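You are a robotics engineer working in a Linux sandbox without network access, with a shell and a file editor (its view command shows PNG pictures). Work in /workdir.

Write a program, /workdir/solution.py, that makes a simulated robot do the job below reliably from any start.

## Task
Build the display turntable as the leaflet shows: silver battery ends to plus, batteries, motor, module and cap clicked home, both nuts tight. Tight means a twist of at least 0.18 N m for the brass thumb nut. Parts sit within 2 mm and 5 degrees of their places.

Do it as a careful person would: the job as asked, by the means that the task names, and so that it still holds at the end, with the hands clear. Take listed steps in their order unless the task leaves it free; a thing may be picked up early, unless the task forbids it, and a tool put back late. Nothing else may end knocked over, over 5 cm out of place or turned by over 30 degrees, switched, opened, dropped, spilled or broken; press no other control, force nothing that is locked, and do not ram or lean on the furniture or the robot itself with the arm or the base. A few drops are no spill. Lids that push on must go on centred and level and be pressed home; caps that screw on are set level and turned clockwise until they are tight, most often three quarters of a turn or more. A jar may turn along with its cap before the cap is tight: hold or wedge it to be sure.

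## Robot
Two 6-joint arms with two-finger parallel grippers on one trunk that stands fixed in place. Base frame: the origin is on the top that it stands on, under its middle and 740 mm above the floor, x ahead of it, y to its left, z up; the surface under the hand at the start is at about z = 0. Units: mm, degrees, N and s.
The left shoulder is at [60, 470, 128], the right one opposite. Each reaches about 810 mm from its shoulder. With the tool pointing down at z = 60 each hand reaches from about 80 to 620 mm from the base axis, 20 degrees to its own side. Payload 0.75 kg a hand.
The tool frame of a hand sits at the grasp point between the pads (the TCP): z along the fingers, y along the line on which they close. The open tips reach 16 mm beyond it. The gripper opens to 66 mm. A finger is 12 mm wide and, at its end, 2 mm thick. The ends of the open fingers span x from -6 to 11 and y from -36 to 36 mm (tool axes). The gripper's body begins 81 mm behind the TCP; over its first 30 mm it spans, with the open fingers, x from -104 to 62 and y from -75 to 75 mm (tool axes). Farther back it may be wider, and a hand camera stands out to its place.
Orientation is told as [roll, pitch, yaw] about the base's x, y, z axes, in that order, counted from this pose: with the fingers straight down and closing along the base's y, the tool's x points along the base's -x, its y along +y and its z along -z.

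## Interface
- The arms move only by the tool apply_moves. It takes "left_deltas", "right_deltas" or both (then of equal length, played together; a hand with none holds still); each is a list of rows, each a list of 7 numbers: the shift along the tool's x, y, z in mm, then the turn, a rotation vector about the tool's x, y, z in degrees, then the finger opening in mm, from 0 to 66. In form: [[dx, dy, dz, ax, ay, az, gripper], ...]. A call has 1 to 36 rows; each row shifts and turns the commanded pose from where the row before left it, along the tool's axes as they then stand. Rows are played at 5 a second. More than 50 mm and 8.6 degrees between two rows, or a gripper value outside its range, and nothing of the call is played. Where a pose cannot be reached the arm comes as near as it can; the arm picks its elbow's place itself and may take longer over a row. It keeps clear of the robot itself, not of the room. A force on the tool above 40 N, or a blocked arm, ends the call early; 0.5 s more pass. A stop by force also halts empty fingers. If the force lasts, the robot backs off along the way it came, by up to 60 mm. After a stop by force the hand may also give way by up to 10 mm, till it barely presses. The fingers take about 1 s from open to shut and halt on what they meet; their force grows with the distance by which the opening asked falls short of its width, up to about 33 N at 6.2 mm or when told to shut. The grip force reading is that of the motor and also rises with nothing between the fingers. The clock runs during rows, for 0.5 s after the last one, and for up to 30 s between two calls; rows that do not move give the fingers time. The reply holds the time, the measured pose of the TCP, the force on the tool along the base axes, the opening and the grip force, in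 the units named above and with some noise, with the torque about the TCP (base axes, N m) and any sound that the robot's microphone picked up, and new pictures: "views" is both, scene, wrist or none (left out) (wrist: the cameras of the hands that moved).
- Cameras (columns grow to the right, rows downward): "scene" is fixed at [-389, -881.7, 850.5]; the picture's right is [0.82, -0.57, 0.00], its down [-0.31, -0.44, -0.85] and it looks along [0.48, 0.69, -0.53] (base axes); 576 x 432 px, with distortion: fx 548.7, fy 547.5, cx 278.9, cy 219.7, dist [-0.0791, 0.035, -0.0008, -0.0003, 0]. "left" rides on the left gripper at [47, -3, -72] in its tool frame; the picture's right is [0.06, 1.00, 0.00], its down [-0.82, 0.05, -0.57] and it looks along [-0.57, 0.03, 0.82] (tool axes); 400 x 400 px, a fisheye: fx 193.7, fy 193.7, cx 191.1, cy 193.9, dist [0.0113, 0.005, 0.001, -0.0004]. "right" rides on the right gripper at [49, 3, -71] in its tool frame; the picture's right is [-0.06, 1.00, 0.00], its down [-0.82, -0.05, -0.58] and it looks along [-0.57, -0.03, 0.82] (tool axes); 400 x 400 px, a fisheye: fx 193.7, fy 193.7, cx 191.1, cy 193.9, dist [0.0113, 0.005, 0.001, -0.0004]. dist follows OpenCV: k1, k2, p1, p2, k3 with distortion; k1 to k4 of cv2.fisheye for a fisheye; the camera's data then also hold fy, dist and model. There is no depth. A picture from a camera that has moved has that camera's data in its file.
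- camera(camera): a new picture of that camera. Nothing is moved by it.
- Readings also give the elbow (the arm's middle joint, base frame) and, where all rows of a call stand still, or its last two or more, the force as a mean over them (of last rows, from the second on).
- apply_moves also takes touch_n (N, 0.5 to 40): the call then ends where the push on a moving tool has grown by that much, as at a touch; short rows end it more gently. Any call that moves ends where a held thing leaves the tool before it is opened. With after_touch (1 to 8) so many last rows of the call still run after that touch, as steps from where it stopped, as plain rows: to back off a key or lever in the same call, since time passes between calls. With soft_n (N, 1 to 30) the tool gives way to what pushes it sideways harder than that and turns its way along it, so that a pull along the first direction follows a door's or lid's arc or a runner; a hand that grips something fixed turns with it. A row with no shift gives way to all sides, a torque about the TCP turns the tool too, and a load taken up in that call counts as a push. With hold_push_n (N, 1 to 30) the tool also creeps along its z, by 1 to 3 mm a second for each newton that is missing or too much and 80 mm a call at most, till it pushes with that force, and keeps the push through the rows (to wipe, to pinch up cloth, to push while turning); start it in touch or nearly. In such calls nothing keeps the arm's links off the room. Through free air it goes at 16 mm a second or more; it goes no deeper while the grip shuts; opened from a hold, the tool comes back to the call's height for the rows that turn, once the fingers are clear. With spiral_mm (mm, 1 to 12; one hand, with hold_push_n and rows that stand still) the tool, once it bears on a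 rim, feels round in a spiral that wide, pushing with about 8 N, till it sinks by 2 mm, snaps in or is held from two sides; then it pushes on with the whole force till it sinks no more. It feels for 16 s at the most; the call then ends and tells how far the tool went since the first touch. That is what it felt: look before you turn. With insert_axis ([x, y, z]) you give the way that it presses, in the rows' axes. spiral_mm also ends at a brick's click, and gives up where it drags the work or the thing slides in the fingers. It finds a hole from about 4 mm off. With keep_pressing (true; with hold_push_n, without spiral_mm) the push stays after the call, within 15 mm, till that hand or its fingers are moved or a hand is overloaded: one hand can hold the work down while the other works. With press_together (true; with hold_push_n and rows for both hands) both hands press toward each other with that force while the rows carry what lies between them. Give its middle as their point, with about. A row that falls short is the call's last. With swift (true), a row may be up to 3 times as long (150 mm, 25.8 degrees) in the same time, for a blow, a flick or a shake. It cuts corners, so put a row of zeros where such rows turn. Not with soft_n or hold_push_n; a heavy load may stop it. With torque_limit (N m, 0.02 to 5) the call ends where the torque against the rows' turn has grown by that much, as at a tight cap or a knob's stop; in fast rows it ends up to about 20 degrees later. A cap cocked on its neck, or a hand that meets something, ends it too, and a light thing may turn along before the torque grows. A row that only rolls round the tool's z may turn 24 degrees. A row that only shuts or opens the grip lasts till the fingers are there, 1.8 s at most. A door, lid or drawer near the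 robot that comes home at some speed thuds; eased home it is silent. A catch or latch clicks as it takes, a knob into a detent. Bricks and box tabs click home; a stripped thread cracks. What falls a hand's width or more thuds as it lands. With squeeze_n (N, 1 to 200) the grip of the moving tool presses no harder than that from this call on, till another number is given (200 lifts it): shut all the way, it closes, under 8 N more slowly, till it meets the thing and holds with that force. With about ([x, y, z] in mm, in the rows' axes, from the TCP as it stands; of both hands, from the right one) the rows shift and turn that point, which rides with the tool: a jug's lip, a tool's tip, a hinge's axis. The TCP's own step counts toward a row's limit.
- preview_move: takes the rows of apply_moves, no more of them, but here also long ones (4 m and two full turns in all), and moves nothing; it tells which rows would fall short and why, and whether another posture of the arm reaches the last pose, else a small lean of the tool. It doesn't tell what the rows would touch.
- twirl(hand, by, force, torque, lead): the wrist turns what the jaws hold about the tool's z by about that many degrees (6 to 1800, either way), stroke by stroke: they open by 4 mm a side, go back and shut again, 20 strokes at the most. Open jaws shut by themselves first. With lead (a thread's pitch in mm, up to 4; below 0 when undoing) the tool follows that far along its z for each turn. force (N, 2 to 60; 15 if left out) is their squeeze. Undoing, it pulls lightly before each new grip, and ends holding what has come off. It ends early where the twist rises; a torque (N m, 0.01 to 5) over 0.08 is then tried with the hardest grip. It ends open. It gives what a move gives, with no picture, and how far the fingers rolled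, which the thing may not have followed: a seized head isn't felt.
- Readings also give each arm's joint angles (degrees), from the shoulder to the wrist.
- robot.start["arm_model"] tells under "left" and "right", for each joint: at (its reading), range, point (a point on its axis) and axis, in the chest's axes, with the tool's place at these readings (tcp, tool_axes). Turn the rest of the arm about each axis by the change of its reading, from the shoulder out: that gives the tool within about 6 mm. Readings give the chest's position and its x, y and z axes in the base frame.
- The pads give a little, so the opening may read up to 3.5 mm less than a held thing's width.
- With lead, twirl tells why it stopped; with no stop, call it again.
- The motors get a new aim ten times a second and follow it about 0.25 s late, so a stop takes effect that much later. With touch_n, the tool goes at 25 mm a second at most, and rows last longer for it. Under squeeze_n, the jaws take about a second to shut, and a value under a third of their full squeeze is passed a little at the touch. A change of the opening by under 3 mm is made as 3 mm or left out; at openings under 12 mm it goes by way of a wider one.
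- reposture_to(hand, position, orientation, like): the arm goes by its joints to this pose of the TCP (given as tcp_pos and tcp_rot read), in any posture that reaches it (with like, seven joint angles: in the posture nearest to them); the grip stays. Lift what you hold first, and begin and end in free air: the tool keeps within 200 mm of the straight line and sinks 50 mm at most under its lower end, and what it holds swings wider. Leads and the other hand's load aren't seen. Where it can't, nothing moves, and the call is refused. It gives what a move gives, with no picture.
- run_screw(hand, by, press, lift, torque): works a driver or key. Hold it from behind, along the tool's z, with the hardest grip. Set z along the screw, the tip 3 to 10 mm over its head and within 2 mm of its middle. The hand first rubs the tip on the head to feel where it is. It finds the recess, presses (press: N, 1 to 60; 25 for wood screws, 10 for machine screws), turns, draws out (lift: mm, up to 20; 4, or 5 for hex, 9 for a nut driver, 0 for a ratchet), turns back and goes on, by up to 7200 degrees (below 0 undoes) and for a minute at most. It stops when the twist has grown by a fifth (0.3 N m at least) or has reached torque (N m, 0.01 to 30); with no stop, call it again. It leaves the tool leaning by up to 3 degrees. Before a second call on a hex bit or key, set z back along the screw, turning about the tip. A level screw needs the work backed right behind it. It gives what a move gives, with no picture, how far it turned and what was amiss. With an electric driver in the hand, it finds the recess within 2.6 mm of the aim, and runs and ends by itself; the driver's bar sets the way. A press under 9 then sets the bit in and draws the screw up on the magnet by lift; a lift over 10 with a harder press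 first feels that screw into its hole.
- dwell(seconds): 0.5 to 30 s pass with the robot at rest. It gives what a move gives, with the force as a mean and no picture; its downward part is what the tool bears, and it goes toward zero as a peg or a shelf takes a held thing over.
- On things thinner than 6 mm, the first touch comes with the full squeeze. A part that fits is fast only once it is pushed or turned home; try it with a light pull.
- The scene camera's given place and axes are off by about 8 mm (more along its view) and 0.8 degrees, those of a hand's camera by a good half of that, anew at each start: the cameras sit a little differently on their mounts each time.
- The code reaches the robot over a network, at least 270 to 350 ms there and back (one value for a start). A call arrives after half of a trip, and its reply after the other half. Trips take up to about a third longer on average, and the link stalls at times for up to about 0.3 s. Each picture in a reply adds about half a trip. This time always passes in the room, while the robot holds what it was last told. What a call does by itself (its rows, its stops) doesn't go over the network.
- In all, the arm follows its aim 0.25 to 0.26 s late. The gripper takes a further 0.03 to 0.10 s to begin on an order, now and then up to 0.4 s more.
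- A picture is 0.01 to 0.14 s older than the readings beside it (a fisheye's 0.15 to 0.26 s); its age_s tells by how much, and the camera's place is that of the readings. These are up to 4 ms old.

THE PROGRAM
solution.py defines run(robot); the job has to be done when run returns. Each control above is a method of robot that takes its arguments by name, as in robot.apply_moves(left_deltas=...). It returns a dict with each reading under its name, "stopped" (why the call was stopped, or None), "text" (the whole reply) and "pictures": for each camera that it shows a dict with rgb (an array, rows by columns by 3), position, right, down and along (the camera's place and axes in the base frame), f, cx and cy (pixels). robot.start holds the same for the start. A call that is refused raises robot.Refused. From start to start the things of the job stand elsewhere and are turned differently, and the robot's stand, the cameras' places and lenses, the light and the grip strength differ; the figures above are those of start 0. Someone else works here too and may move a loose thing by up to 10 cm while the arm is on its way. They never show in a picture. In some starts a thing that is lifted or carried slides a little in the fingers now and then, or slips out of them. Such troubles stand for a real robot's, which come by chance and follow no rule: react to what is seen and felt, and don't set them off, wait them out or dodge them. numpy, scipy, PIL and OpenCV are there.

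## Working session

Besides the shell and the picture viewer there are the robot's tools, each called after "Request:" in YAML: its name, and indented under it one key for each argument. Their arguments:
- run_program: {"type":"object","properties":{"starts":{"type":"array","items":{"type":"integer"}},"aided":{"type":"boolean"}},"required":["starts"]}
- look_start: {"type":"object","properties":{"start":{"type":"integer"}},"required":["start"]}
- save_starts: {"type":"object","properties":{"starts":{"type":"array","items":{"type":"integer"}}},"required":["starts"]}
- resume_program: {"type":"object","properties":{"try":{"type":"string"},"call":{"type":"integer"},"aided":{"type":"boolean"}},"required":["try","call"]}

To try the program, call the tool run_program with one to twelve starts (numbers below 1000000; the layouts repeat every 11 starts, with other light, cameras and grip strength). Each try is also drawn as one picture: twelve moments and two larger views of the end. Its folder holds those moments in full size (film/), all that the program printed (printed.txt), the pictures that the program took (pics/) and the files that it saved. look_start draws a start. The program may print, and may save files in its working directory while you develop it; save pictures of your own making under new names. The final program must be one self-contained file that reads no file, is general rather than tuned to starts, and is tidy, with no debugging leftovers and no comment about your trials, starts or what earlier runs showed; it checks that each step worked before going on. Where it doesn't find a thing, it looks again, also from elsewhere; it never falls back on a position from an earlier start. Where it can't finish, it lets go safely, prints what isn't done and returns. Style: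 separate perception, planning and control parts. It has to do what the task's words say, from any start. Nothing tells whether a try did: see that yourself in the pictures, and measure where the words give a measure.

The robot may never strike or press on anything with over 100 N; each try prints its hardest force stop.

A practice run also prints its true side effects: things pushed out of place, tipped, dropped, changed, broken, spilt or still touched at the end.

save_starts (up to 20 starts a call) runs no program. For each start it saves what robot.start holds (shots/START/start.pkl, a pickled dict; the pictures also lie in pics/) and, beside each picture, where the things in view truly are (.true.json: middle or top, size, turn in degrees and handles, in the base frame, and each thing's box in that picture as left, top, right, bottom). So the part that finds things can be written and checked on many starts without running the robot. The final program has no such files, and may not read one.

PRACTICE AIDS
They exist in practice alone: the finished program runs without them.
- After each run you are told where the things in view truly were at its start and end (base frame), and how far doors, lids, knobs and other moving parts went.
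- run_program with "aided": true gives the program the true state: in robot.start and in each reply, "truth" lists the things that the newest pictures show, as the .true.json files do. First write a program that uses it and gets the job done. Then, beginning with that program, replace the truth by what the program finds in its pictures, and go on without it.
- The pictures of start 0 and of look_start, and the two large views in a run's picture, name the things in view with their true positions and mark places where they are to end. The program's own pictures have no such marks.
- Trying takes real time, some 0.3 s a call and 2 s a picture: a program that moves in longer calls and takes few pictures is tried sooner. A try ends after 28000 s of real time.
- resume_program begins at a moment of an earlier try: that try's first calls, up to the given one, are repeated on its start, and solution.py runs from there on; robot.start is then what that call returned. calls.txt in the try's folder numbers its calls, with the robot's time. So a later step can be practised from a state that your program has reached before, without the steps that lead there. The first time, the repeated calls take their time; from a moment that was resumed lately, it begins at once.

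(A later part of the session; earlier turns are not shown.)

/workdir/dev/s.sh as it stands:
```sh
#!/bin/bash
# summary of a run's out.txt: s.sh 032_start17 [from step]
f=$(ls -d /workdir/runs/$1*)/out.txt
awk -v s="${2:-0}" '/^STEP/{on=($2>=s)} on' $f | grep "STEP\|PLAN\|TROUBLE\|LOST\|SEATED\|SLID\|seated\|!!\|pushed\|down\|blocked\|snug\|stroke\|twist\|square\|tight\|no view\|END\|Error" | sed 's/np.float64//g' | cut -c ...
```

```bash
cd /workdir; for s in 18 19 20; do dev/s.sh 035_start$s 0 110 | grep -v "stroke\|twist\|seated" | awk '/^STEP/{printf "\n%s %s %s sim %s|", $2,$3,$4,$(NF-4)} /^PLAN/{printf " %s", $0} /down/{printf " d%s", $2} /TROUBLE|SLID|LOST|SEATED|!!|snug/{printf " [%s]", $0}' | sed 's/PLAN//g; s/  */ /g' | cut -c1-420; echo; done
```

```text
0 battery call sim 171.30| battery left 0.63 7.00 False d4.59
1 battery call sim 255.10| battery left 3.73 14.00 False d4.36
2 module call sim 336.10| module left 0.31 0.00 False d5.97 d6.01 d6.48 d5.92 d5.07
3 motor call sim 486.30| motor left 0.13 0.00 False d7.20
4 white gear sim 566.90| white gear right 3.80 21.00 False [ SLID] d13.97 d14.93 d15.54 d14.55 d15.92 d-0.18
5 yellow gear sim 767.90| yellow gear right 4.08 14.00 False [ SLID] d14.31 d15.10 d15.91 d0.11
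6 blue gear sim 921.30| blue gear right 5.19 0.00 [163. 0. 0.] blue gear left 0.19 0.00 False d-1.67
7 red gear sim 1070.40| red gear right 5.00 0.00 [163. 0. 0.] red gear left 0.00 0.00 False d-2.42
8 top plate sim 1217.50| top plate left 0.35 0.00 False d0.62
9 nut call sim 1314.50| nut left 0.65 7.00 False d9.58 d9.59 d9.38 d9.50 d6.10 [ !! 828 ['stopped in row 10 (left hand): the torque grew by the amount asked; the commanded pose is now the m] [ snug 0.30 [-1.41 0.14 0.21] 45.57 -0.29 24.30]
10 nut call sim 1642.80| nut left 1.70 7.00 False d5.46 [ !! 965 ['stopped in row 7 (left hand): the torque grew by the amount asked; the commanded pose is now the me] [ snug 0.40 [0.15 0.64 0.87] 79.48 -0.23 24.20]
11 ball call sim 1956.60| ball left 1.93 7.00 False d2.17
12 ball call sim 2039.00| ball left 1.80 7.00 False d2.34 [ SLID] [TROUBLE the ball cannot be put there as it is held] ball left 1.80 7.00 False d1.36
13 ball call sim 2225.00| ball left 1.92 7.00 False d2.32 d2.00
14 platter call sim 2328.90| platter right 5.11 0.00 [127. -60. 0.] [TROUBLE the platter is not where it was seen] [TROUBLE the platter is not where it was seen] [TROUBLE the platter is not where it was seen] [TROUBLE the platter is not where it was seen] [TROUBLE the platter is not where it was seen] [TROUBLE the platter is not where it was seen] [TROUBLE the platter is not where it was seen] [TROUBLE the platter is


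0 battery call sim 166.60| battery left 0.68 7.00 False d3.86
1 battery call sim 272.70| battery left 7.71 0.00 [139. 45. 0.] battery left 3.72 14.00 False d4.23
2 module call sim 429.20| module left 0.09 0.00 False d5.35
3 motor call sim 503.10| motor left 0.13 0.00 False d5.79
4 white gear sim 574.60| white gear right 3.49 14.00 False [ SLID] d16.71 d15.76 d15.97 d15.42 d16.12 d15.35 d16.38 d1.08
5 yellow gear sim 864.00| yellow gear left 1.15 7.00 False d-0.61
6 blue gear sim 967.30| blue gear right 5.19 0.00 [175. 0. 0.] blue gear left 0.19 0.00 False d-1.29
7 red gear sim 1129.00| red gear right 5.00 0.00 [163. 0. 0.] red gear left 0.00 0.00 False d13.19 d-2.40
8 top plate sim 1291.80| top plate left 0.05 0.00 False d0.25
9 nut call sim 1380.10| nut left 0.00 0.00 False d5.17 [ !! 898 ['stopped in row 8 (left hand): the torque grew by the amount asked; the commanded pose is now the me] [ snug 0.30 [ 1.32 0.65 -1.51] 62.02 -0.19 24.40]
10 nut call sim 1623.20| nut left 1.48 7.00 False d5.05 [ !! 1020 ['stopped in row 12 (left hand): the torque grew by the amount asked; the commanded pose is now the ] [ snug 0.30 [-0.78 -0.26 -0.43] 14.46 -0.20 24.20]
11 ball call sim 1889.10| ball left 1.94 7.00 False [TROUBLE the left arm finds no clear way to [105. 144. 64.]] ball left 1.96 7.00 False [TROUBLE the left arm finds no clear way to [106. 143. 67.]] ball left 1.96 7.00 False [TROUBLE the left arm finds no clear way to [108. 143. 66.]] ball left 1.98 7.00 False [ SLID] [ SLID] [ SLID] [ SLID] [ SLID] [ SLID] [ SLID] [ SLID] [ SLID] [ SLID] [ SLID] [ SLID] [ SLID] [ S
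12 ball call sim 2352.70| ball left 2.45 7.00 False [ SLID] [ SLID] d-3.00 [NOT SEATED?]
13 ball call sim 2438.40| ball left 2.51 7.00 False [ SLID] d0.51 [NOT SEATED?]
14 platter call sim 2521.80| platter left 3.34 14.00 False d0.52
15 cap call sim 2608.30| cap right 5.00 0.00 [175. 0. 0.] cap left 0.00 0.00 False [ SLID] [ SLID] d2.76 [NOT SEATED?]


0 battery call sim 168.20| battery left 0.93 7.00 False d4.14
1 battery call sim 251.10| battery left 3.72 14.00 False d4.61
2 module call sim 329.50| module left 15.77 36.00 [163. 45. 0.] module left 0.13 0.00 False d4.95
3 motor call sim 474.00| motor left 0.13 0.00 False d5.93
4 white gear sim 554.30| white gear right 3.77 14.00 False d12.82 d-1.22
5 yellow gear sim 670.20| yellow gear left 0.19 0.00 False d-0.00
6 blue gear sim 754.70| blue gear left 4.69 14.00 False d13.37 d-1.20
7 red gear sim 846.10| red gear right 6.10 7.00 [175. -30. 0.] red gear left 0.00 0.00 False d1.72
8 top plate sim 991.60| top plate left 0.03 0.00 False d0.14
9 nut call sim 1082.10| nut left 0.77 0.00 False d5.33 [ !! 629 ['stopped in row 9 (left hand): the torque grew by the amount asked; the commanded pose is now the me] [ snug 0.30 [-0.22 -0.01 0.63] 61.33 -0.34 24.20]
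10 nut call sim 1326.00| nut left 5.97 21.00 False d5.11 [ !! 749 ['stopped in row 8 (left hand): the torque grew by the amount asked; the commanded pose is now the me] [ snug 0.39 [-0.22 -0.28 0.86] 69.02 -0.27 24.20]
11 ball call sim 1603.30| ball left 2.00 7.00 False [ SLID] d9.57 d8.58 [TROUBLE the ball cannot be put there as it is held] ball left 2.04 7.00 False [ SLID] [ SLID] [ SLID] [ SLID] [ SLID] [ SLID] [ SLID] [ SLID] [TROUBLE the ball does not go into its place] [TROUBLE the ball is not where it was seen] ball left 2.06 7.00 False [ SLID] [ SLID] [ SLID] [ SLID] [ SLID] [ SLID] [ SLID] [ SLID] [ SLID] [TROUBLE the ball
12 ball call sim 2318.60| ball left 1.98 7.00 False [ SLID] [ SLID] [ SLID] [ SLID] [ SLID] [ SLID] [ SLID] [ SLID] [ SLID] [ SLID] [ SLID] [TROUBLE the ball does not go into its place] [TROUBLE the ball is not where it was seen] ball left 2.74 7.00 False [ SLID] d-1.14 [NOT SEATED?]
13 ball call sim 2584.00| [TROUBLE the ball is not where it was seen]
```

```bash
cd /workdir && ls src dev runs | head -120 && wc -l src/*.py && cat dev/mk_layouts.out | tail -20
```

```text
dev:
Ts.pkl
Ts2.pkl
__pycache__
a.out
aims.py
b.out
ba.py
ba2.py
cal_009.pkl
cal_010_start12.pkl
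cal_010_start13.pkl
cal_010_start14.pkl
cal_010_start15.pkl
cal_010_start16.pkl
cal_010_start17.pkl
cal_010_start18.pkl
cal_010_start19.pkl
cal_010_start20.pkl
cal_010_start21.pkl
cal_012.pkl
cam.py
chfits.pkl
data.py
dbg.py
ed.py
ims0.pkl
ims1.pkl
kin.py
layouts.pkl
lib.py
m_base.py
m_body.py
m_close.py
m_collect.py
m_e1.py
m_e2.py
m_e3.py
m_e4.py
m_e5.py
m_e6.py
m_e7.py
m_full.py
m_noise.py
m_steer.py
m_x.py
mk_layouts.out
mk_layouts.py
plot.py
rec.py
recal.py
s.sh
sim.py
src_ctx4
t1.py
t10.py
t11.py
t12.py
t13.py
t14.py
t15.py
t16.py
t17.py
t18.py
t19.out
t19.py
t2.py
t20.py
t21.py
t22.py
t23.py
t24.py
t25.py
t26.py
t27.py
t28.py
t3.py
t30.py
t31.py
t32.py
t33.py
t34.py
t35.py
t36.py
t37.py
t4.py
t40.py
t41.py
t42.py
t43.py
t44.py
t45.py
t46.py
t47.py
t5.py
t50.py
t51.py
t52.py
t53.py
t54.py
t55.py
t56.py
t57.py
t6.py
t60.py
t61.py
t62.py
t63.py
t64.py
t65.py
t7.py
t8.py
t9.py
tools.py
v0.py

runs:
002_start1
003_start0
004_start0
    21 src/00_head.py
     8 src/05_log.py
   314 src/10_geometry.py
    98 src/15_chain.py
   152 src/20_kit.py
    93 src/25_workplace.py
   319 src/30_perception.py
   195 src/35_finding.py
   236 src/40_planning.py
   243 src/50_control.py
   183 src/60_crew.py
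   375 src/70_builder.py
  2237 total
9 nut [206. 202.  12.] 54 66.0 seen (54, 0)
9 motor [233. 354.  22.] 0 126.0 true (0, 126)
9 module [207. 438.  16.] 30 -44.0 seen (37, -46)
9 cap [ 434. -278.   17.] 0 -104.0 true (0, -104)
10 white gear [ 266. -382.   17.] 0 -93.0 true (0, -93)
10 yellow gear [ 181. -132.   17.] 0 -110.0 true (0, -110)
10 blue gear [ 171. -275.   17.] 0 -70.0 true (0, -70)
10 red gear [ 358. -399.   39.] 0 -70.0 true (0, -70)
10 top plate [360. 353.  18.] 0 95.0 seen (0, 95)
10 ball [438. 225.  17.] 0 -39.0 true (0, -39)
10 ball [270. 102.  17.] 0 60.0 true (0, 60)
10 ball [232. 105.  17.] 0 136.0 true (0, 136)
10 platter [ 388. -279.   19.] 0 -179.0 seen (0, 1)
10 battery [211. 161.  17.] 0 38.0 seen (0, 38)
10 battery [375. 206.  17.] 0 -89.0 seen (0, -89)
10 nut [165.  32.  17.] 0 -81.0 true (0, -81)
10 nut [ 245. -262.   17.] 0 -60.0 true (0, -60)
10 motor [309. 154.  22.] 0 24.0 true (0, 24)
10 module [154. 198.  15.] 25 169.0 seen (25, 168)
10 cap [ 434. -413.   17.] 0 171.0 true (0, 171)
```

```bash
cd /workdir && cat src/00_head.py src/05_log.py src/10_geometry.py src/15_chain.py src/20_kit.py
```

```text
"""Builds the display turntable.

The file has five parts: geometry, the kit and its workplace, perception, planning and control.
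"""

import itertools
from contextlib import suppress
from dataclasses import dataclass
from functools import cached_property, lru_cache

import cv2
import numpy as np
from scipy.spatial.transform import Rotation


class Trouble(Exception):
    """A step did not work out."""


class Stopped(Trouble):
    """The robot ended a move early."""
_LOG = []


def log(*words):
    np.set_printoptions(precision=2, suppress=True, linewidth=200)
    if not _LOG:
        _LOG.append(open("out.txt", "w"))
    print(*(f"{w:.2f}" if isinstance(w, float) else w for w in words), file=_LOG[0], flush=True)
# =====================================================================================
# Geometry (mm, degrees; a pose is a 4 x 4 matrix)
# =====================================================================================

X, Y, Z = np.eye(3)
RAD = np.pi / 180
POINTING_DOWN = np.diag([-1.0, 1.0, -1.0])


def unit(v):
    v = np.asarray(v, float)
    return v / (np.linalg.norm(v, axis=-1, keepdims=True) + 1e-12)


def length(v):
    return float(np.linalg.norm(v))


def ramp(values, none, full):
    return np.clip((values - none) / (full - none), 0, 1)


def wrap(angle, period=360.0):
    return (angle + period / 2) % period - period / 2


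def turn(vector):
    """Rotation matrix of a rotation vector."""
    return cv2.Rodrigues(np.asarray(vector, float) * RAD)[0]


def turn_of(matrix):
    """Rotation vector of a rotation matrix."""
    return Rotation.from_matrix(matrix).as_rotvec(degrees=True)


def turn_between(a, b):
    """The smallest rotation that takes direction a to direction b."""
    axis = np.cross(a, b)
    if length(axis) < 1e-9:
        axis = np.cross(a, X if abs(unit(a)[0]) < 0.9 else Y)
    return turn(unit(axis) * angle_between(a, b))


def angle_between(a, b):
    return float(np.arctan2(length(np.cross(a, b)), np.dot(a, b)) / RAD)


def heading(v):
    return float(np.arctan2(v[1], v[0]) / RAD)


def pose(rotation=np.eye(3), position=(0, 0, 0)):
    matrix = np.eye(4)
    matrix[:3, :3], matrix[:3, 3] = rotation, position
    return matrix


def shift(x, y, z):
    return pose(position=(x, y, z))


def spin(angle):
    return pose(turn(Z * angle))


def pitch(angle):
    return pose(turn(Y * angle))


def moved(frame, vector):
    return pose(frame[:3, :3], frame[:3, 3] + vector)


def inverse(frame):
    return pose(frame[:3, :3].T, -frame[:3, :3].T @ frame[:3, 3])


def carry(frame, points):
    return np.asarray(points, float) @ frame[:3, :3].T + frame[:3, 3]


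def nudge(step):
    """Pose of a six-vector: a shift, then a rotation vector."""
    return pose(turn(step[3:]), step[:3])


def gap(a, b):
    """The six-vector that leads from pose a to pose b, in a's axes."""
    relative = inverse(a) @ b
    return np.r_[relative[:3, 3], turn_of(relative[:3, :3])]


def tilt_of(frame):
    return angle_between(frame[:3, 2], Z)


def circle(count):
    angles = np.arange(count) * 2 * np.pi / count
    return np.c_[np.cos(angles), np.sin(angles), np.zeros(count)]


class Solid:
    """An upright rod, a box or a ball.

    `edges` names the edges that show well in pictures: t(op), s(ide), b(ottom); with o only
    those that lie on the outline. A solid without height is a mark on a face.
    """

    def __init__(self, kind, x, y, low, high, size, edges, clear=False):
        self.kind, self.edges, self.clear = kind, edges, clear
        self.centre = np.array([x, y, (low + high) / 2], float)
        self.half = np.array([size[0] / 2, size[1] / 2, max((high - low) / 2, 0.01)])
        self.is_mark = high == low

    def rims(self, spacing):
        """Points on the sharp edges: rows of (point, tangent, one face normal, the other)."""
        rows = []
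        if self.kind == "rod":
            out = circle(int(np.clip(2 * np.pi * self.half[0] / spacing, 12, 90)))
            for letter, up in (("t", Z), ("b", -Z)):
                if letter in self.edges:
                    rows += [(self.centre + self.half * (n + up), np.cross(Z, n), up, n)
                             for n in out]
        elif self.kind == "box":
            for along, across, up in ((X, Y, Z), (Y, X, Z), (Z, X, Y)):
                reach = self.half @ along
                count = int(np.clip(2 * reach / spacing, 2, 45))
                places = np.linspace(-1, 1, count) * max(reach - 1.2, reach / 2)
                for a, b in itertools.product((1, -1), repeat=2):
                    if ("s" if along is Z else "t" if b > 0 else "b") in self.edges:
                        start = self.centre + self.half * (a * across + b * up)
                        rows += [(start + s * along, along, b * up, a * across) for s in places]
        return np.array(rows).reshape(-1, 4, 3)

    def flanks(self, eye, spacing):
        """Points where the rounded surface turns away from the eye, in the same form."""
        to_eye, radius = eye - self.centre, self.half[0]
        if self.kind == "ball":
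            sine = min(radius / length(to_eye), 0.99)
            ring = circle(32) @ turn_between(Z, to_eye).T
            out = ring * np.sqrt(1 - sine ** 2) + unit(to_eye) * sine
            return np.stack([self.centre + radius * out, np.cross(unit(to_eye), ring), out, out], 1)
        distance = length(to_eye[:2])
        if self.kind != "rod" or "s" not in self.edges or distance < 1.5 * radius:
            return np.zeros((0, 4, 3))
        count = max(2, int(2 * self.half[2] / spacing))
        heights = np.linspace(-1, 1, count)[:, None] * (self.half[2] - 0.8) * Z
        angles = heading(to_eye) * RAD + np.array([1, -1]) * np.arccos(radius / distance)
        out = np.repeat(np.c_[np.cos(angles), np.sin(angles), [0, 0]], count, axis=0)
        points = self.centre + radius * out + np.tile(heights, (2, 1))
        return np.stack([points, np.broadcast_to(Z, out.shape), out, out], 1)

    def skin(self):
        """A few points that span the solid."""
        count = int(np.clip(self.half[0] * 0.8, 8, 32))
        if self.kind == "box":
            ring = circle(8 * (count // 8))
            ring /= abs(ring).max(1, keepdims=True)
        else:
            ring = circle(count)
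        return np.vstack([self.centre + self.half * (ring + up) for up in (Z, -Z)])


def rod(diameter, low, high, at=(0, 0), edges="tsb"):
    return Solid("rod", *at, low, high, (diameter, diameter), edges)


def box(size, low, high, at=(0, 0), edges="tsb", clear=False):
    return Solid("box", *at, low, high, size, edges, clear)


class Shape:
    """A rigid set of solids.

    `grain` is the blur in mm that evens out its teeth, `swell` how much larger it may look.
    """

    def __init__(self, solids, spacing=1.5, grain=0.0, swell=0.15):
        self.solids, self.spacing, self.grain, self.swell = solids, spacing, grain, swell + 0.25 * grain
        rims = [solid.rims(spacing) for solid in solids]
        self.rims = np.concatenate(rims)
        self.rim_owner = np.repeat(np.arange(len(solids)), [len(r) for r in rims])
        self.is_mark = np.array([s.is_mark for s in solids])
        self.outline_only = np.array(["o" in s.edges for s in solids])
        self.bodies = np.flatnonzero(~self.is_mark)
        self.centres = np.array([s.centre for s in solids])[self.bodies, None]
        self.halves = np.array([s.half for s in solids])[self.bodies, None]
        self.round_axes = np.array([[s.kind != "box", s.kind != "box", s.kind == "ball"]
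                                    for s in solids])[self.bodies, None]
        self.opaque = np.array([not s.clear for s in solids])[self.bodies, None]
        self.skin = np.vstack([solids[k].skin() for k in self.bodies])

    def contour(self, eye):
        """Edge points seen from the eye: points, tangents, outward directions, solids."""
        front = np.einsum("nfk,nk->nf", self.rims[:, 2:], eye - self.rims[:, 0]) > 0
        seen = np.where(self.outline_only[self.rim_owner], front[:, 0] ^ front[:, 1],
                        front[:, 0] | (front[:, 1] & ~self.is_mark[self.rim_owner]))
        flanks = [solid.flanks(eye, self.spacing) for solid in self.solids]
        rows = np.concatenate([self.rims[seen]] + flanks)
        owner = np.r_[self.rim_owner[seen],
                      np.repeat(np.arange(len(flanks)), [len(f) for f in flanks])]
        entry = self.entries(eye, rows[:, 0], 0.3)
        entry[self.bodies[:, None] == owner] = np.inf
        free = entry.min(0) > 1 - 2.0 / np.linalg.norm(rows[:, 0] - eye, axis=1)
        rows, owner = rows[free], owner[free]
        outward = rows[:, 3] + rows[:, 2] * ~self.is_mark[owner, None]
        return rows[:, 0], rows[:, 1], outward, owner

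    def entries(self, eye, points, margin=0.0):
        """For each body, the share of the way from the eye to each point where it is met."""
        half = self.halves + margin
        start, way = (eye - self.centres) / half, (points - eye) / half
        way = np.where(abs(way) < 1e-9, 1e-9, way)
        one, other = (-1 - start) / way, (1 - start) / way
        enter, leave = np.minimum(one, other).max(-1), np.maximum(one, other).min(-1)
        start, way = start * self.round_axes, way * self.round_axes
        a, b = (way * way).sum(-1) + 1e-12, (way * start).sum(-1)
        root = np.sqrt(np.maximum(b * b - a * ((start * start).sum(-1) - 1), 0))
        enter, leave = np.maximum(enter, (-b - root) / a), np.minimum(leave, (root - b) / a)
        return np.where((leave > enter) & (leave > 0) & self.opaque, enter, np.inf)

    def hides(self, eye, points, margin):
        entry = self.entries(eye, points, margin).min(0)
        return entry < 1 - 2.0 * margin / np.linalg.norm(points - eye, axis=1)

    def distance(self, points):
        """Signed distance of each point from the shape."""
        offset = abs(points - self.centres)
        radial = np.linalg.norm(offset * self.round_axes, axis=-1, keepdims=True)
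        excess = np.where(self.round_axes, [0, -1e3, -1e3] + radial, offset) - self.halves
        outside = np.linalg.norm(np.maximum(excess, 0), axis=-1)
        return (outside + np.minimum(excess.max(-1), 0)).min(0)


class LaidShape:
    """A shape laid on its side: its z points along x, at that height over the ground."""

    def __init__(self, shape, height):
        self.shape, self.grain, self.swell = shape, shape.grain, shape.swell
        self.frame = shift(0, 0, height) @ pitch(90)
        self.back = inverse(self.frame)
        self.skin = carry(self.frame, shape.skin)

    def contour(self, eye):
        points, tangents, outward, owner = self.shape.contour(carry(self.back, eye))
        axes = self.frame[:3, :3].T
        return carry(self.frame, points), tangents @ axes, outward @ axes, owner

    def hides(self, eye, points, margin):
        return self.shape.hides(carry(self.back, eye), carry(self.back, points), margin)

    def distance(self, points):
        return self.shape.distance(carry(self.back, points))


class Fingers:
    """The two wedge-shaped fingers, in the tool's frame."""

    # Cross-sections: z, least and greatest x, and inner and outer y beyond half the opening.
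    SECTIONS = np.array([[16.0, -1.6, 8.6, -0.1, 1.5],
                         [-24.0, -16.7, 16.2, 4.2, 19.5],
                         [-48.0, -23.0, 29.0, 3.5, 27.0],
                         [-70.0, -24.0, 29.0, 3.0, 29.0]])
    TIP_Z = 16.0
    PAD = np.array([1.5, 0.0, 12.0])  # the point between them that takes a part's middle
    TIP = np.array([3.5, 0.0, TIP_Z])  # the point with which they press when shut
    grain, swell = 0.0, 0.001

    def __init__(self, opening):
        self.opening = opening

    def section(self, z):
        table = self.SECTIONS[::-1]
        low_x, high_x, inner, outer = (np.interp(z, table[:, 0], table[:, k]) for k in range(1, 5))
        return low_x, high_x, inner + self.opening / 2, outer + self.opening / 2

    def hides(self, eye, points, margin):
        z = np.r_[np.arange(16.0 + margin / 2, -24, -1.5), np.arange(-24.0, -70, -1.5)][:, None]
        low_x, high_x, inner, outer = self.section(z)
        way = points - eye
        share = (z - eye[2]) / np.where(abs(way[:, 2]) < 1e-6, 1e-6, way[:, 2])
        x, y = eye[0] + share * way[:, 0], abs(eye[1] + share * way[:, 1])
        grow = margin * np.clip(share, 0.4, 1)
        inside = (x > low_x - grow) & (x < high_x + grow) & (y > inner - grow) & (y < outer + grow)
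        return (inside & (share > 0) & (share < 1)).any(0)

    def contour(self, eye):
        """The outline of the fingers' ends, in the form that Shape.contour gives."""
        rows = []
        for side in (1, -1):
            corners = np.array([(x, side * y, z) for z in self.SECTIONS[:2, 0]
                                for x in self.section(z)[:2] for y in self.section(z)[2:]])
            seen = corners - eye
            hull = cv2.convexHull(np.float32(seen[:, :2] / seen[:, 2:]), returnPoints=False).ravel()
            for a, b in zip(hull, np.roll(hull, 1)):
                edge = corners[b] - corners[a]
                if min(a, b) < 4 and length(edge) > 5:
                    shares = np.linspace(0.1, 0.9 if length(edge) < 20 else 0.8, 14)
                    points = corners[a] + (shares if a < 4 else 1 - shares)[:, None] * edge
                    rows += [(p, unit(edge), p - corners.mean(0)) for p in points]
        rows = np.array(rows)
        return rows[:, 0], rows[:, 1], rows[:, 2], np.zeros(len(rows), int)

    def surface(self):
        """Points on the fingers, for clearance checks."""
        points = []
        for z in np.r_[np.arange(16.0, -10, -4), np.arange(-14.0, -71, -7)]:
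            low_x, high_x, inner, outer = self.section(z)
            xs, ys = (np.linspace(a, b, int((b - a) / 7) + 2)
                      for a, b in ((min(low_x, -5), high_x), (inner, outer)))
            points += [(x, side * y, z) for side in (1, -1) for x in xs for y in ys
                       if x in xs[[0, -1]] or y in ys[[0, -1]]]
        return np.array(points)
JOINTS = [0, 1, 3, 4, 5, 6]


class Chain:
    """An arm's kinematics."""

    WAIST_FRICTION = 0.23  # degrees

    def __init__(self, start, side):
        model = start["arm_model"][side]
        chest = np.array(start["chest position"], float)
        self.rest = np.array(model["at"], float)[JOINTS]
        self.limits = np.array(model["range"], float)[JOINTS]
        self.points = np.array(model["point"], float)[JOINTS] + chest
        self.axes = unit(np.array(model["axis"], float)[JOINTS])
        self.tool = pose(Rotation.from_matrix(np.array(model["tool_axes"]).T).as_matrix(),
                         np.array(model["tcp"]) + chest)
        self.base = np.eye(4)
        self.clockwise = np.eye(6)[5] * np.sign(self.axes[5] @ self.tool[:3, 2])
        self.wrist = carry(inverse(self.tool), self.points[4])
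        self.span = length(self.points[2] - self.shoulder) + length(self.points[4] - self.points[2])

    @property
    def shoulder(self):
        return self.points[1]

    def relocate(self, change):
        """Corrects where the arm stands."""
        self.base, self.tool = change @ self.base, change @ self.tool
        self.points, self.axes = carry(change, self.points), self.axes @ change[:3, :3].T

    def links(self, joints):
        """The joints' axes and points, and the tool's pose."""
        rotation, offset = np.eye(3), np.zeros(3)
        axes, points = np.empty((6, 3)), np.empty((6, 3))
        for k in range(6):
            axes[k], points[k] = rotation @ self.axes[k], rotation @ self.points[k] + offset
            rotation = rotation @ turn(self.axes[k] * (joints[k] - self.rest[k]))
            offset = points[k] - rotation @ self.points[k]
        return axes, points, pose(rotation, offset) @ self.tool

    def forward(self, joints):
        return self.links(joints)[2]

    def jacobian(self, joints, point=(0, 0, 0)):
        """Shift of a point of the tool, and the tool's turn, per degree of each joint."""
        axes, points, tool = self.links(joints)
        return np.vstack([np.cross(axes, carry(tool, point) - points).T * RAD, axes.T]), tool

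    def elbow_corners(self, joints):
        """The outer corners of the bent upper arm."""
        axes, points, _ = self.links(joints)
        upward = turn(axes[1] * -12.2) @ unit(points[2] - points[1])
        return points[1] + 317 * upward + np.outer((70, -70), axes[1])

    def stretch(self, frame):
        """The share of its full length that the arm needs for that pose."""
        return length(carry(frame, self.wrist) - self.shoulder) / self.span

    def inverse(self, frame, seed=None):
        """Joint angles for a pose, or None if it is out of reach."""
        if self.stretch(frame) > 0.998:
            return None
        joints = self._seed(frame) if seed is None else np.array(seed, float)
        for _ in range(25):
            jacobian, tool = self.jacobian(joints)
            error = np.r_[frame[:3, 3] - tool[:3, 3], turn_of(frame[:3, :3] @ tool[:3, :3].T)]
            if abs(error).max() < 2e-3:
                joints[5] = wrap(joints[5]) if seed is None else joints[5]
                return joints
            step = np.linalg.lstsq(jacobian, error, rcond=None)[0]
            joints = joints + step * min(1.0, 25 / abs(step).max())
        return None

    def refine(self, frame, joints):
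        """Joint angles for a pose that these ones nearly give."""
        exact = self.inverse(frame, joints)
        return joints if exact is None else exact

    def dead_band(self, joints):
        """How far the motors' aims lead joints that rest: the middle of that band, and half its width."""
        axes, points, _ = self.links(joints)
        elbow, wrist = np.cross(points[[2, 4]] - self.shoulder, -Z) @ axes[1]
        return (np.array([0, -wrist / 400, (elbow - wrist) / 450, 0, 0, 0]),
                np.array([self.WAIST_FRICTION, 0.11 + wrist / 830, 0.36, 0, 0, 0.18]))

    def holding(self, joints, motion=0.0):
        """The motors' aim that holds these joint angles, or brings the joints there by that motion."""
        sag, friction = self.dead_band(joints)
        return joints + sag + friction * np.clip(motion / 0.1, -1, 1)

    def _seed(self, frame):
        bearing = heading(carry(frame, self.wrist) - self.shoulder)
        joints = np.array([bearing * self.axes[0, 2], 15.0, 85.0, 0.0, 80.0, 0.0])
        axes, _, tool = self.links(joints)
        level = turn_between(frame[:3, 2], tool[:3, 2]) @ frame[:3, 0]
        joints[5] = np.arctan2(np.cross(tool[:3, 0], level) @ axes[5], tool[:3, 0] @ level) / RAD
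        return joints
# =====================================================================================
# The kit: its parts, their places as the leaflet shows them, and the workplace
# =====================================================================================

BOARD_TOP = 10.0
BOARD_SIZE = np.array([300.0, 800.0])
DECK = 19.0
POST_TOP = 68.0
STUD_TOP = 83.0
STUDS = [(-58.0, 78.0), (58.0, -78.0)]
HOLDERS = [(18.0, 61.1), (-20.0, 61.1)]
SOCKET = (54.0, 19.8)
MOTOR_RING = (-36.2, -10.0)
SHAFTS = {"white": (-28.45, -40.05, 39.0), "yellow": (-1.0, -54.55, 44.0),
          "blue": (18.0, -30.0, 49.0), "red": (0.0, 0.0, 54.0)}
PIN_LENGTH = 16.0


def chassis_shape():
    paint = DECK + 0.15
    solids = [box((150.3, 190.4), 13, 18.2, edges="tsbo"),
              box((22.6, 36.3), paint, paint, SOCKET, "t"),
              box((18.6, 32.3), paint, paint, SOCKET, "t"),
              rod(8.9, paint, paint, (SOCKET[0], SOCKET[1] - 8.1), "t"),
              rod(32, DECK, DECK + 8.3, MOTOR_RING, "")]
    for x, y in HOLDERS:
        solids += [box((8.7, 8.7), paint, paint, (x, 26.6), "t"),
                   box((12.8, 52), DECK, 22.6, (x, y), "")]
        solids += [box((14.6, 3), DECK, 35, (x, y + end), "tso") for end in (27.8, -27.8)]
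        solids += [box((21, 6.3), DECK, 30.2, (x, y + end), "") for end in (18, -18)]
    for x, y, top in SHAFTS.values():
        solids += [rod(8.8, DECK, top, (x, y)), rod(4, top, top + PIN_LENGTH, (x, y), "")]
    for x, y in itertools.product((58, -58), (78, -78)):
        solids.append(rod(11.75, DECK, POST_TOP, (x, y), "ts"))
    solids += [rod(6, POST_TOP, STUD_TOP, at, "") for at in STUDS]
    return Shape(solids, spacing=2.5, swell=0.001)


CHASSIS = chassis_shape()

PLATE_TOP = POST_TOP + 4
SEATS = 51.3 * circle(12)[[3, 7, 11], :2]
PLATE_HOLES = [(78.0, 58.0), (-78.0, -58.0)]


def plate_shape():
    solids = [box((190, 150), 0, 3, edges="tbo", clear=True), rod(40, 3, 14.5, edges="tb"),
              rod(16, 14.5, 14.5, edges="t")]
    solids += [rod(19.6, 3, 6, at, "t") for at in SEATS] + [rod(14, 6, 6, at, "t") for at in SEATS]
    return Shape(solids, spacing=2.5)


def ring(radius, height):
    return radius * circle(8) + height * Z


@dataclass(frozen=True, eq=False)
class Kind:
    """A kind of part. Its frame stands at the middle of its underside."""
    name: str
    shape: Shape
    spots: dict           # points of it by their paint; it is searched for by the first paint
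    patch: float          # radius of the patch of that paint
    width: float          # between the jaws
    tips: float           # height of the fingertips when it is gripped
    guide: float          # height over its seat at which it meets what it goes on
    least_score: float = 0.35
    overhang: float = 0   # how much higher than that the shaft stands which it goes over
    crown: tuple = None   # where it is pressed, if it has to click home
    symmetry: int = 24    # in so many turns it fits its seat
    grip_turns: int = 24  # in so many turns it can be gripped

    @property
    def paint(self):
        return next(iter(self.spots))

    @property
    def patch_middle(self):
        return np.mean(self.spots[self.paint], 0)

    @property
    def clicks(self):
        return self.crown is not None

    @property
    def is_round(self):
        return self.symmetry > 1

    @property
    def radius(self):
        return np.linalg.norm(self.shape.skin[:, :2], axis=1).max()

    @property
    def height(self):
        return self.shape.skin[:, 2].max()


def gear(paint, diameter, name):
    shape = Shape([rod(diameter, 0, 3.8, edges="tbo"), rod(13, 3.8, 14, edges="t"),
                   rod(4.2, 14, 14, edges="t")], grain=1.0)
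    return Kind(name, shape, {paint: ring(16, 3.8)}, 24, 13, 5.5, PIN_LENGTH)


BATTERY = Kind(
    "battery", LaidShape(Shape([rod(14, -24.3, 8.8), rod(14, 8.8, 24.4, edges="ts")]), 7),
    {"green": [(-18, 0, 7), (-8, 0, 7), (2, 0, 7)], "pale": [(15, 0, 7), (19, 0, 7)]},
    10, 14, 3.6, 8, crown=(0, 0, 14), symmetry=1, grip_turns=2)
MODULE = Kind(
    "module", Shape([box((31.7, 17.7), 0, 14.6), rod(9.9, 14.6, 17.5, (8, 0), "t")]),
    {"teal": [(x, y, 12) for x in (-10, -3) for y in (-4, 4)], "pale": [(8, 0, 17.5)]},
    13, 18, 4.5, 7, crown=(-7, 0, 14.6), symmetry=1, grip_turns=2)
MOTOR = Kind(
    "motor", Shape([rod(24.6, 0, 18), rod(14.2, 18, 25, edges="t")]),
    {"yellow": ring(3.5, 25), "pale": ring(10, 18)}, 7, 25, 12, 9, crown=(0, 0, 25))
WHITE = gear("pale", 47.8, "white gear")
YELLOW = gear("yellow", 47.5, "yellow gear")
BLUE = gear("blue", 49.35, "blue gear")
RED = Kind(
    "red gear", Shape([rod(56.6, 0, 3.6, edges="tbo"), rod(13.6, 3.6, 31, edges="ts"),
                       rod(11, 31, 48.7, edges=""), rod(4.2, 48.7, 58, edges="ts")], grain=0.5),
    {"red": ring(19, 3.6)}, 28, 14, 15, PIN_LENGTH)
PLATE = Kind(
    "top plate", plate_shape(), {"black": ring(14, 14.5)}, 20, 40, 4.5, 15,
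    overhang=29, symmetry=1)
NUT = Kind(
    "nut", Shape([rod(25.5, 4.2, 13), rod(6.6, 13, 13, edges="t"), rod(14, 0, 4.2, edges="")]),
    {"yellow": ring(8, 13)}, 13, 26, 4.0, STUD_TOP - PLATE_TOP)
BALL = Kind(
    "ball", Shape([Solid("ball", 0, 0, 1.75, 12.25, (10.5, 10.5), "")]),
    {"pale": ring(2, 7)}, 5.5, 14, 3.8, 4)
PLATTER = Kind(
    "platter", Shape([rod(139.7, 0, 5, edges="tbo"), rod(131.8, 5, 5, edges="t"),
                      rod(119.6, 5, 5, edges="t"), rod(34.3, 5, 16.5, edges="t"),
                      box((10.1, 10.1), 16.5, 16.5, edges="t")], spacing=2.0),
    {"black": ring(42, 5), "pale": ring(63, 5)}, 60, 34, 6.5, 18, overhang=9, symmetry=4)
CAP = Kind("cap", Shape([rod(21, 0, 13.5)]), {"pale": ring(5, 13.5)}, 11, 22, 4.0, 10,
           crown=(0, 0, 13.5))

PLATE_SEAT = shift(0, 0, PLATE_TOP - 3) @ spin(-90)
LEAFLET = [
    *((BATTERY, shift(x, y, 23.2) @ spin(-90)) for x, y in HOLDERS),
    (MODULE, shift(*SOCKET, DECK) @ spin(-90)),
    (MOTOR, shift(*MOTOR_RING, DECK)),
    *((kind, shift(x, y, top + 1))
      for kind, (x, y, top) in zip((WHITE, YELLOW, BLUE, RED), SHAFTS.values())),
    (PLATE, PLATE_SEAT),
    *((NUT, shift(x, y, PLATE_TOP)) for x, y in STUDS),
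    *((BALL, PLATE_SEAT @ shift(x, y, 3)) for x, y in SEATS),
    (PLATTER, shift(0, 0, PLATE_TOP + 14)),
    (CAP, shift(0, 0, PLATE_TOP + 30.5)),
]
SQUARE_SHAFT = Shape([box((8.8, 8.8), 31, 48.7, edges="ts"), RED.shape.solids[-1]])
```

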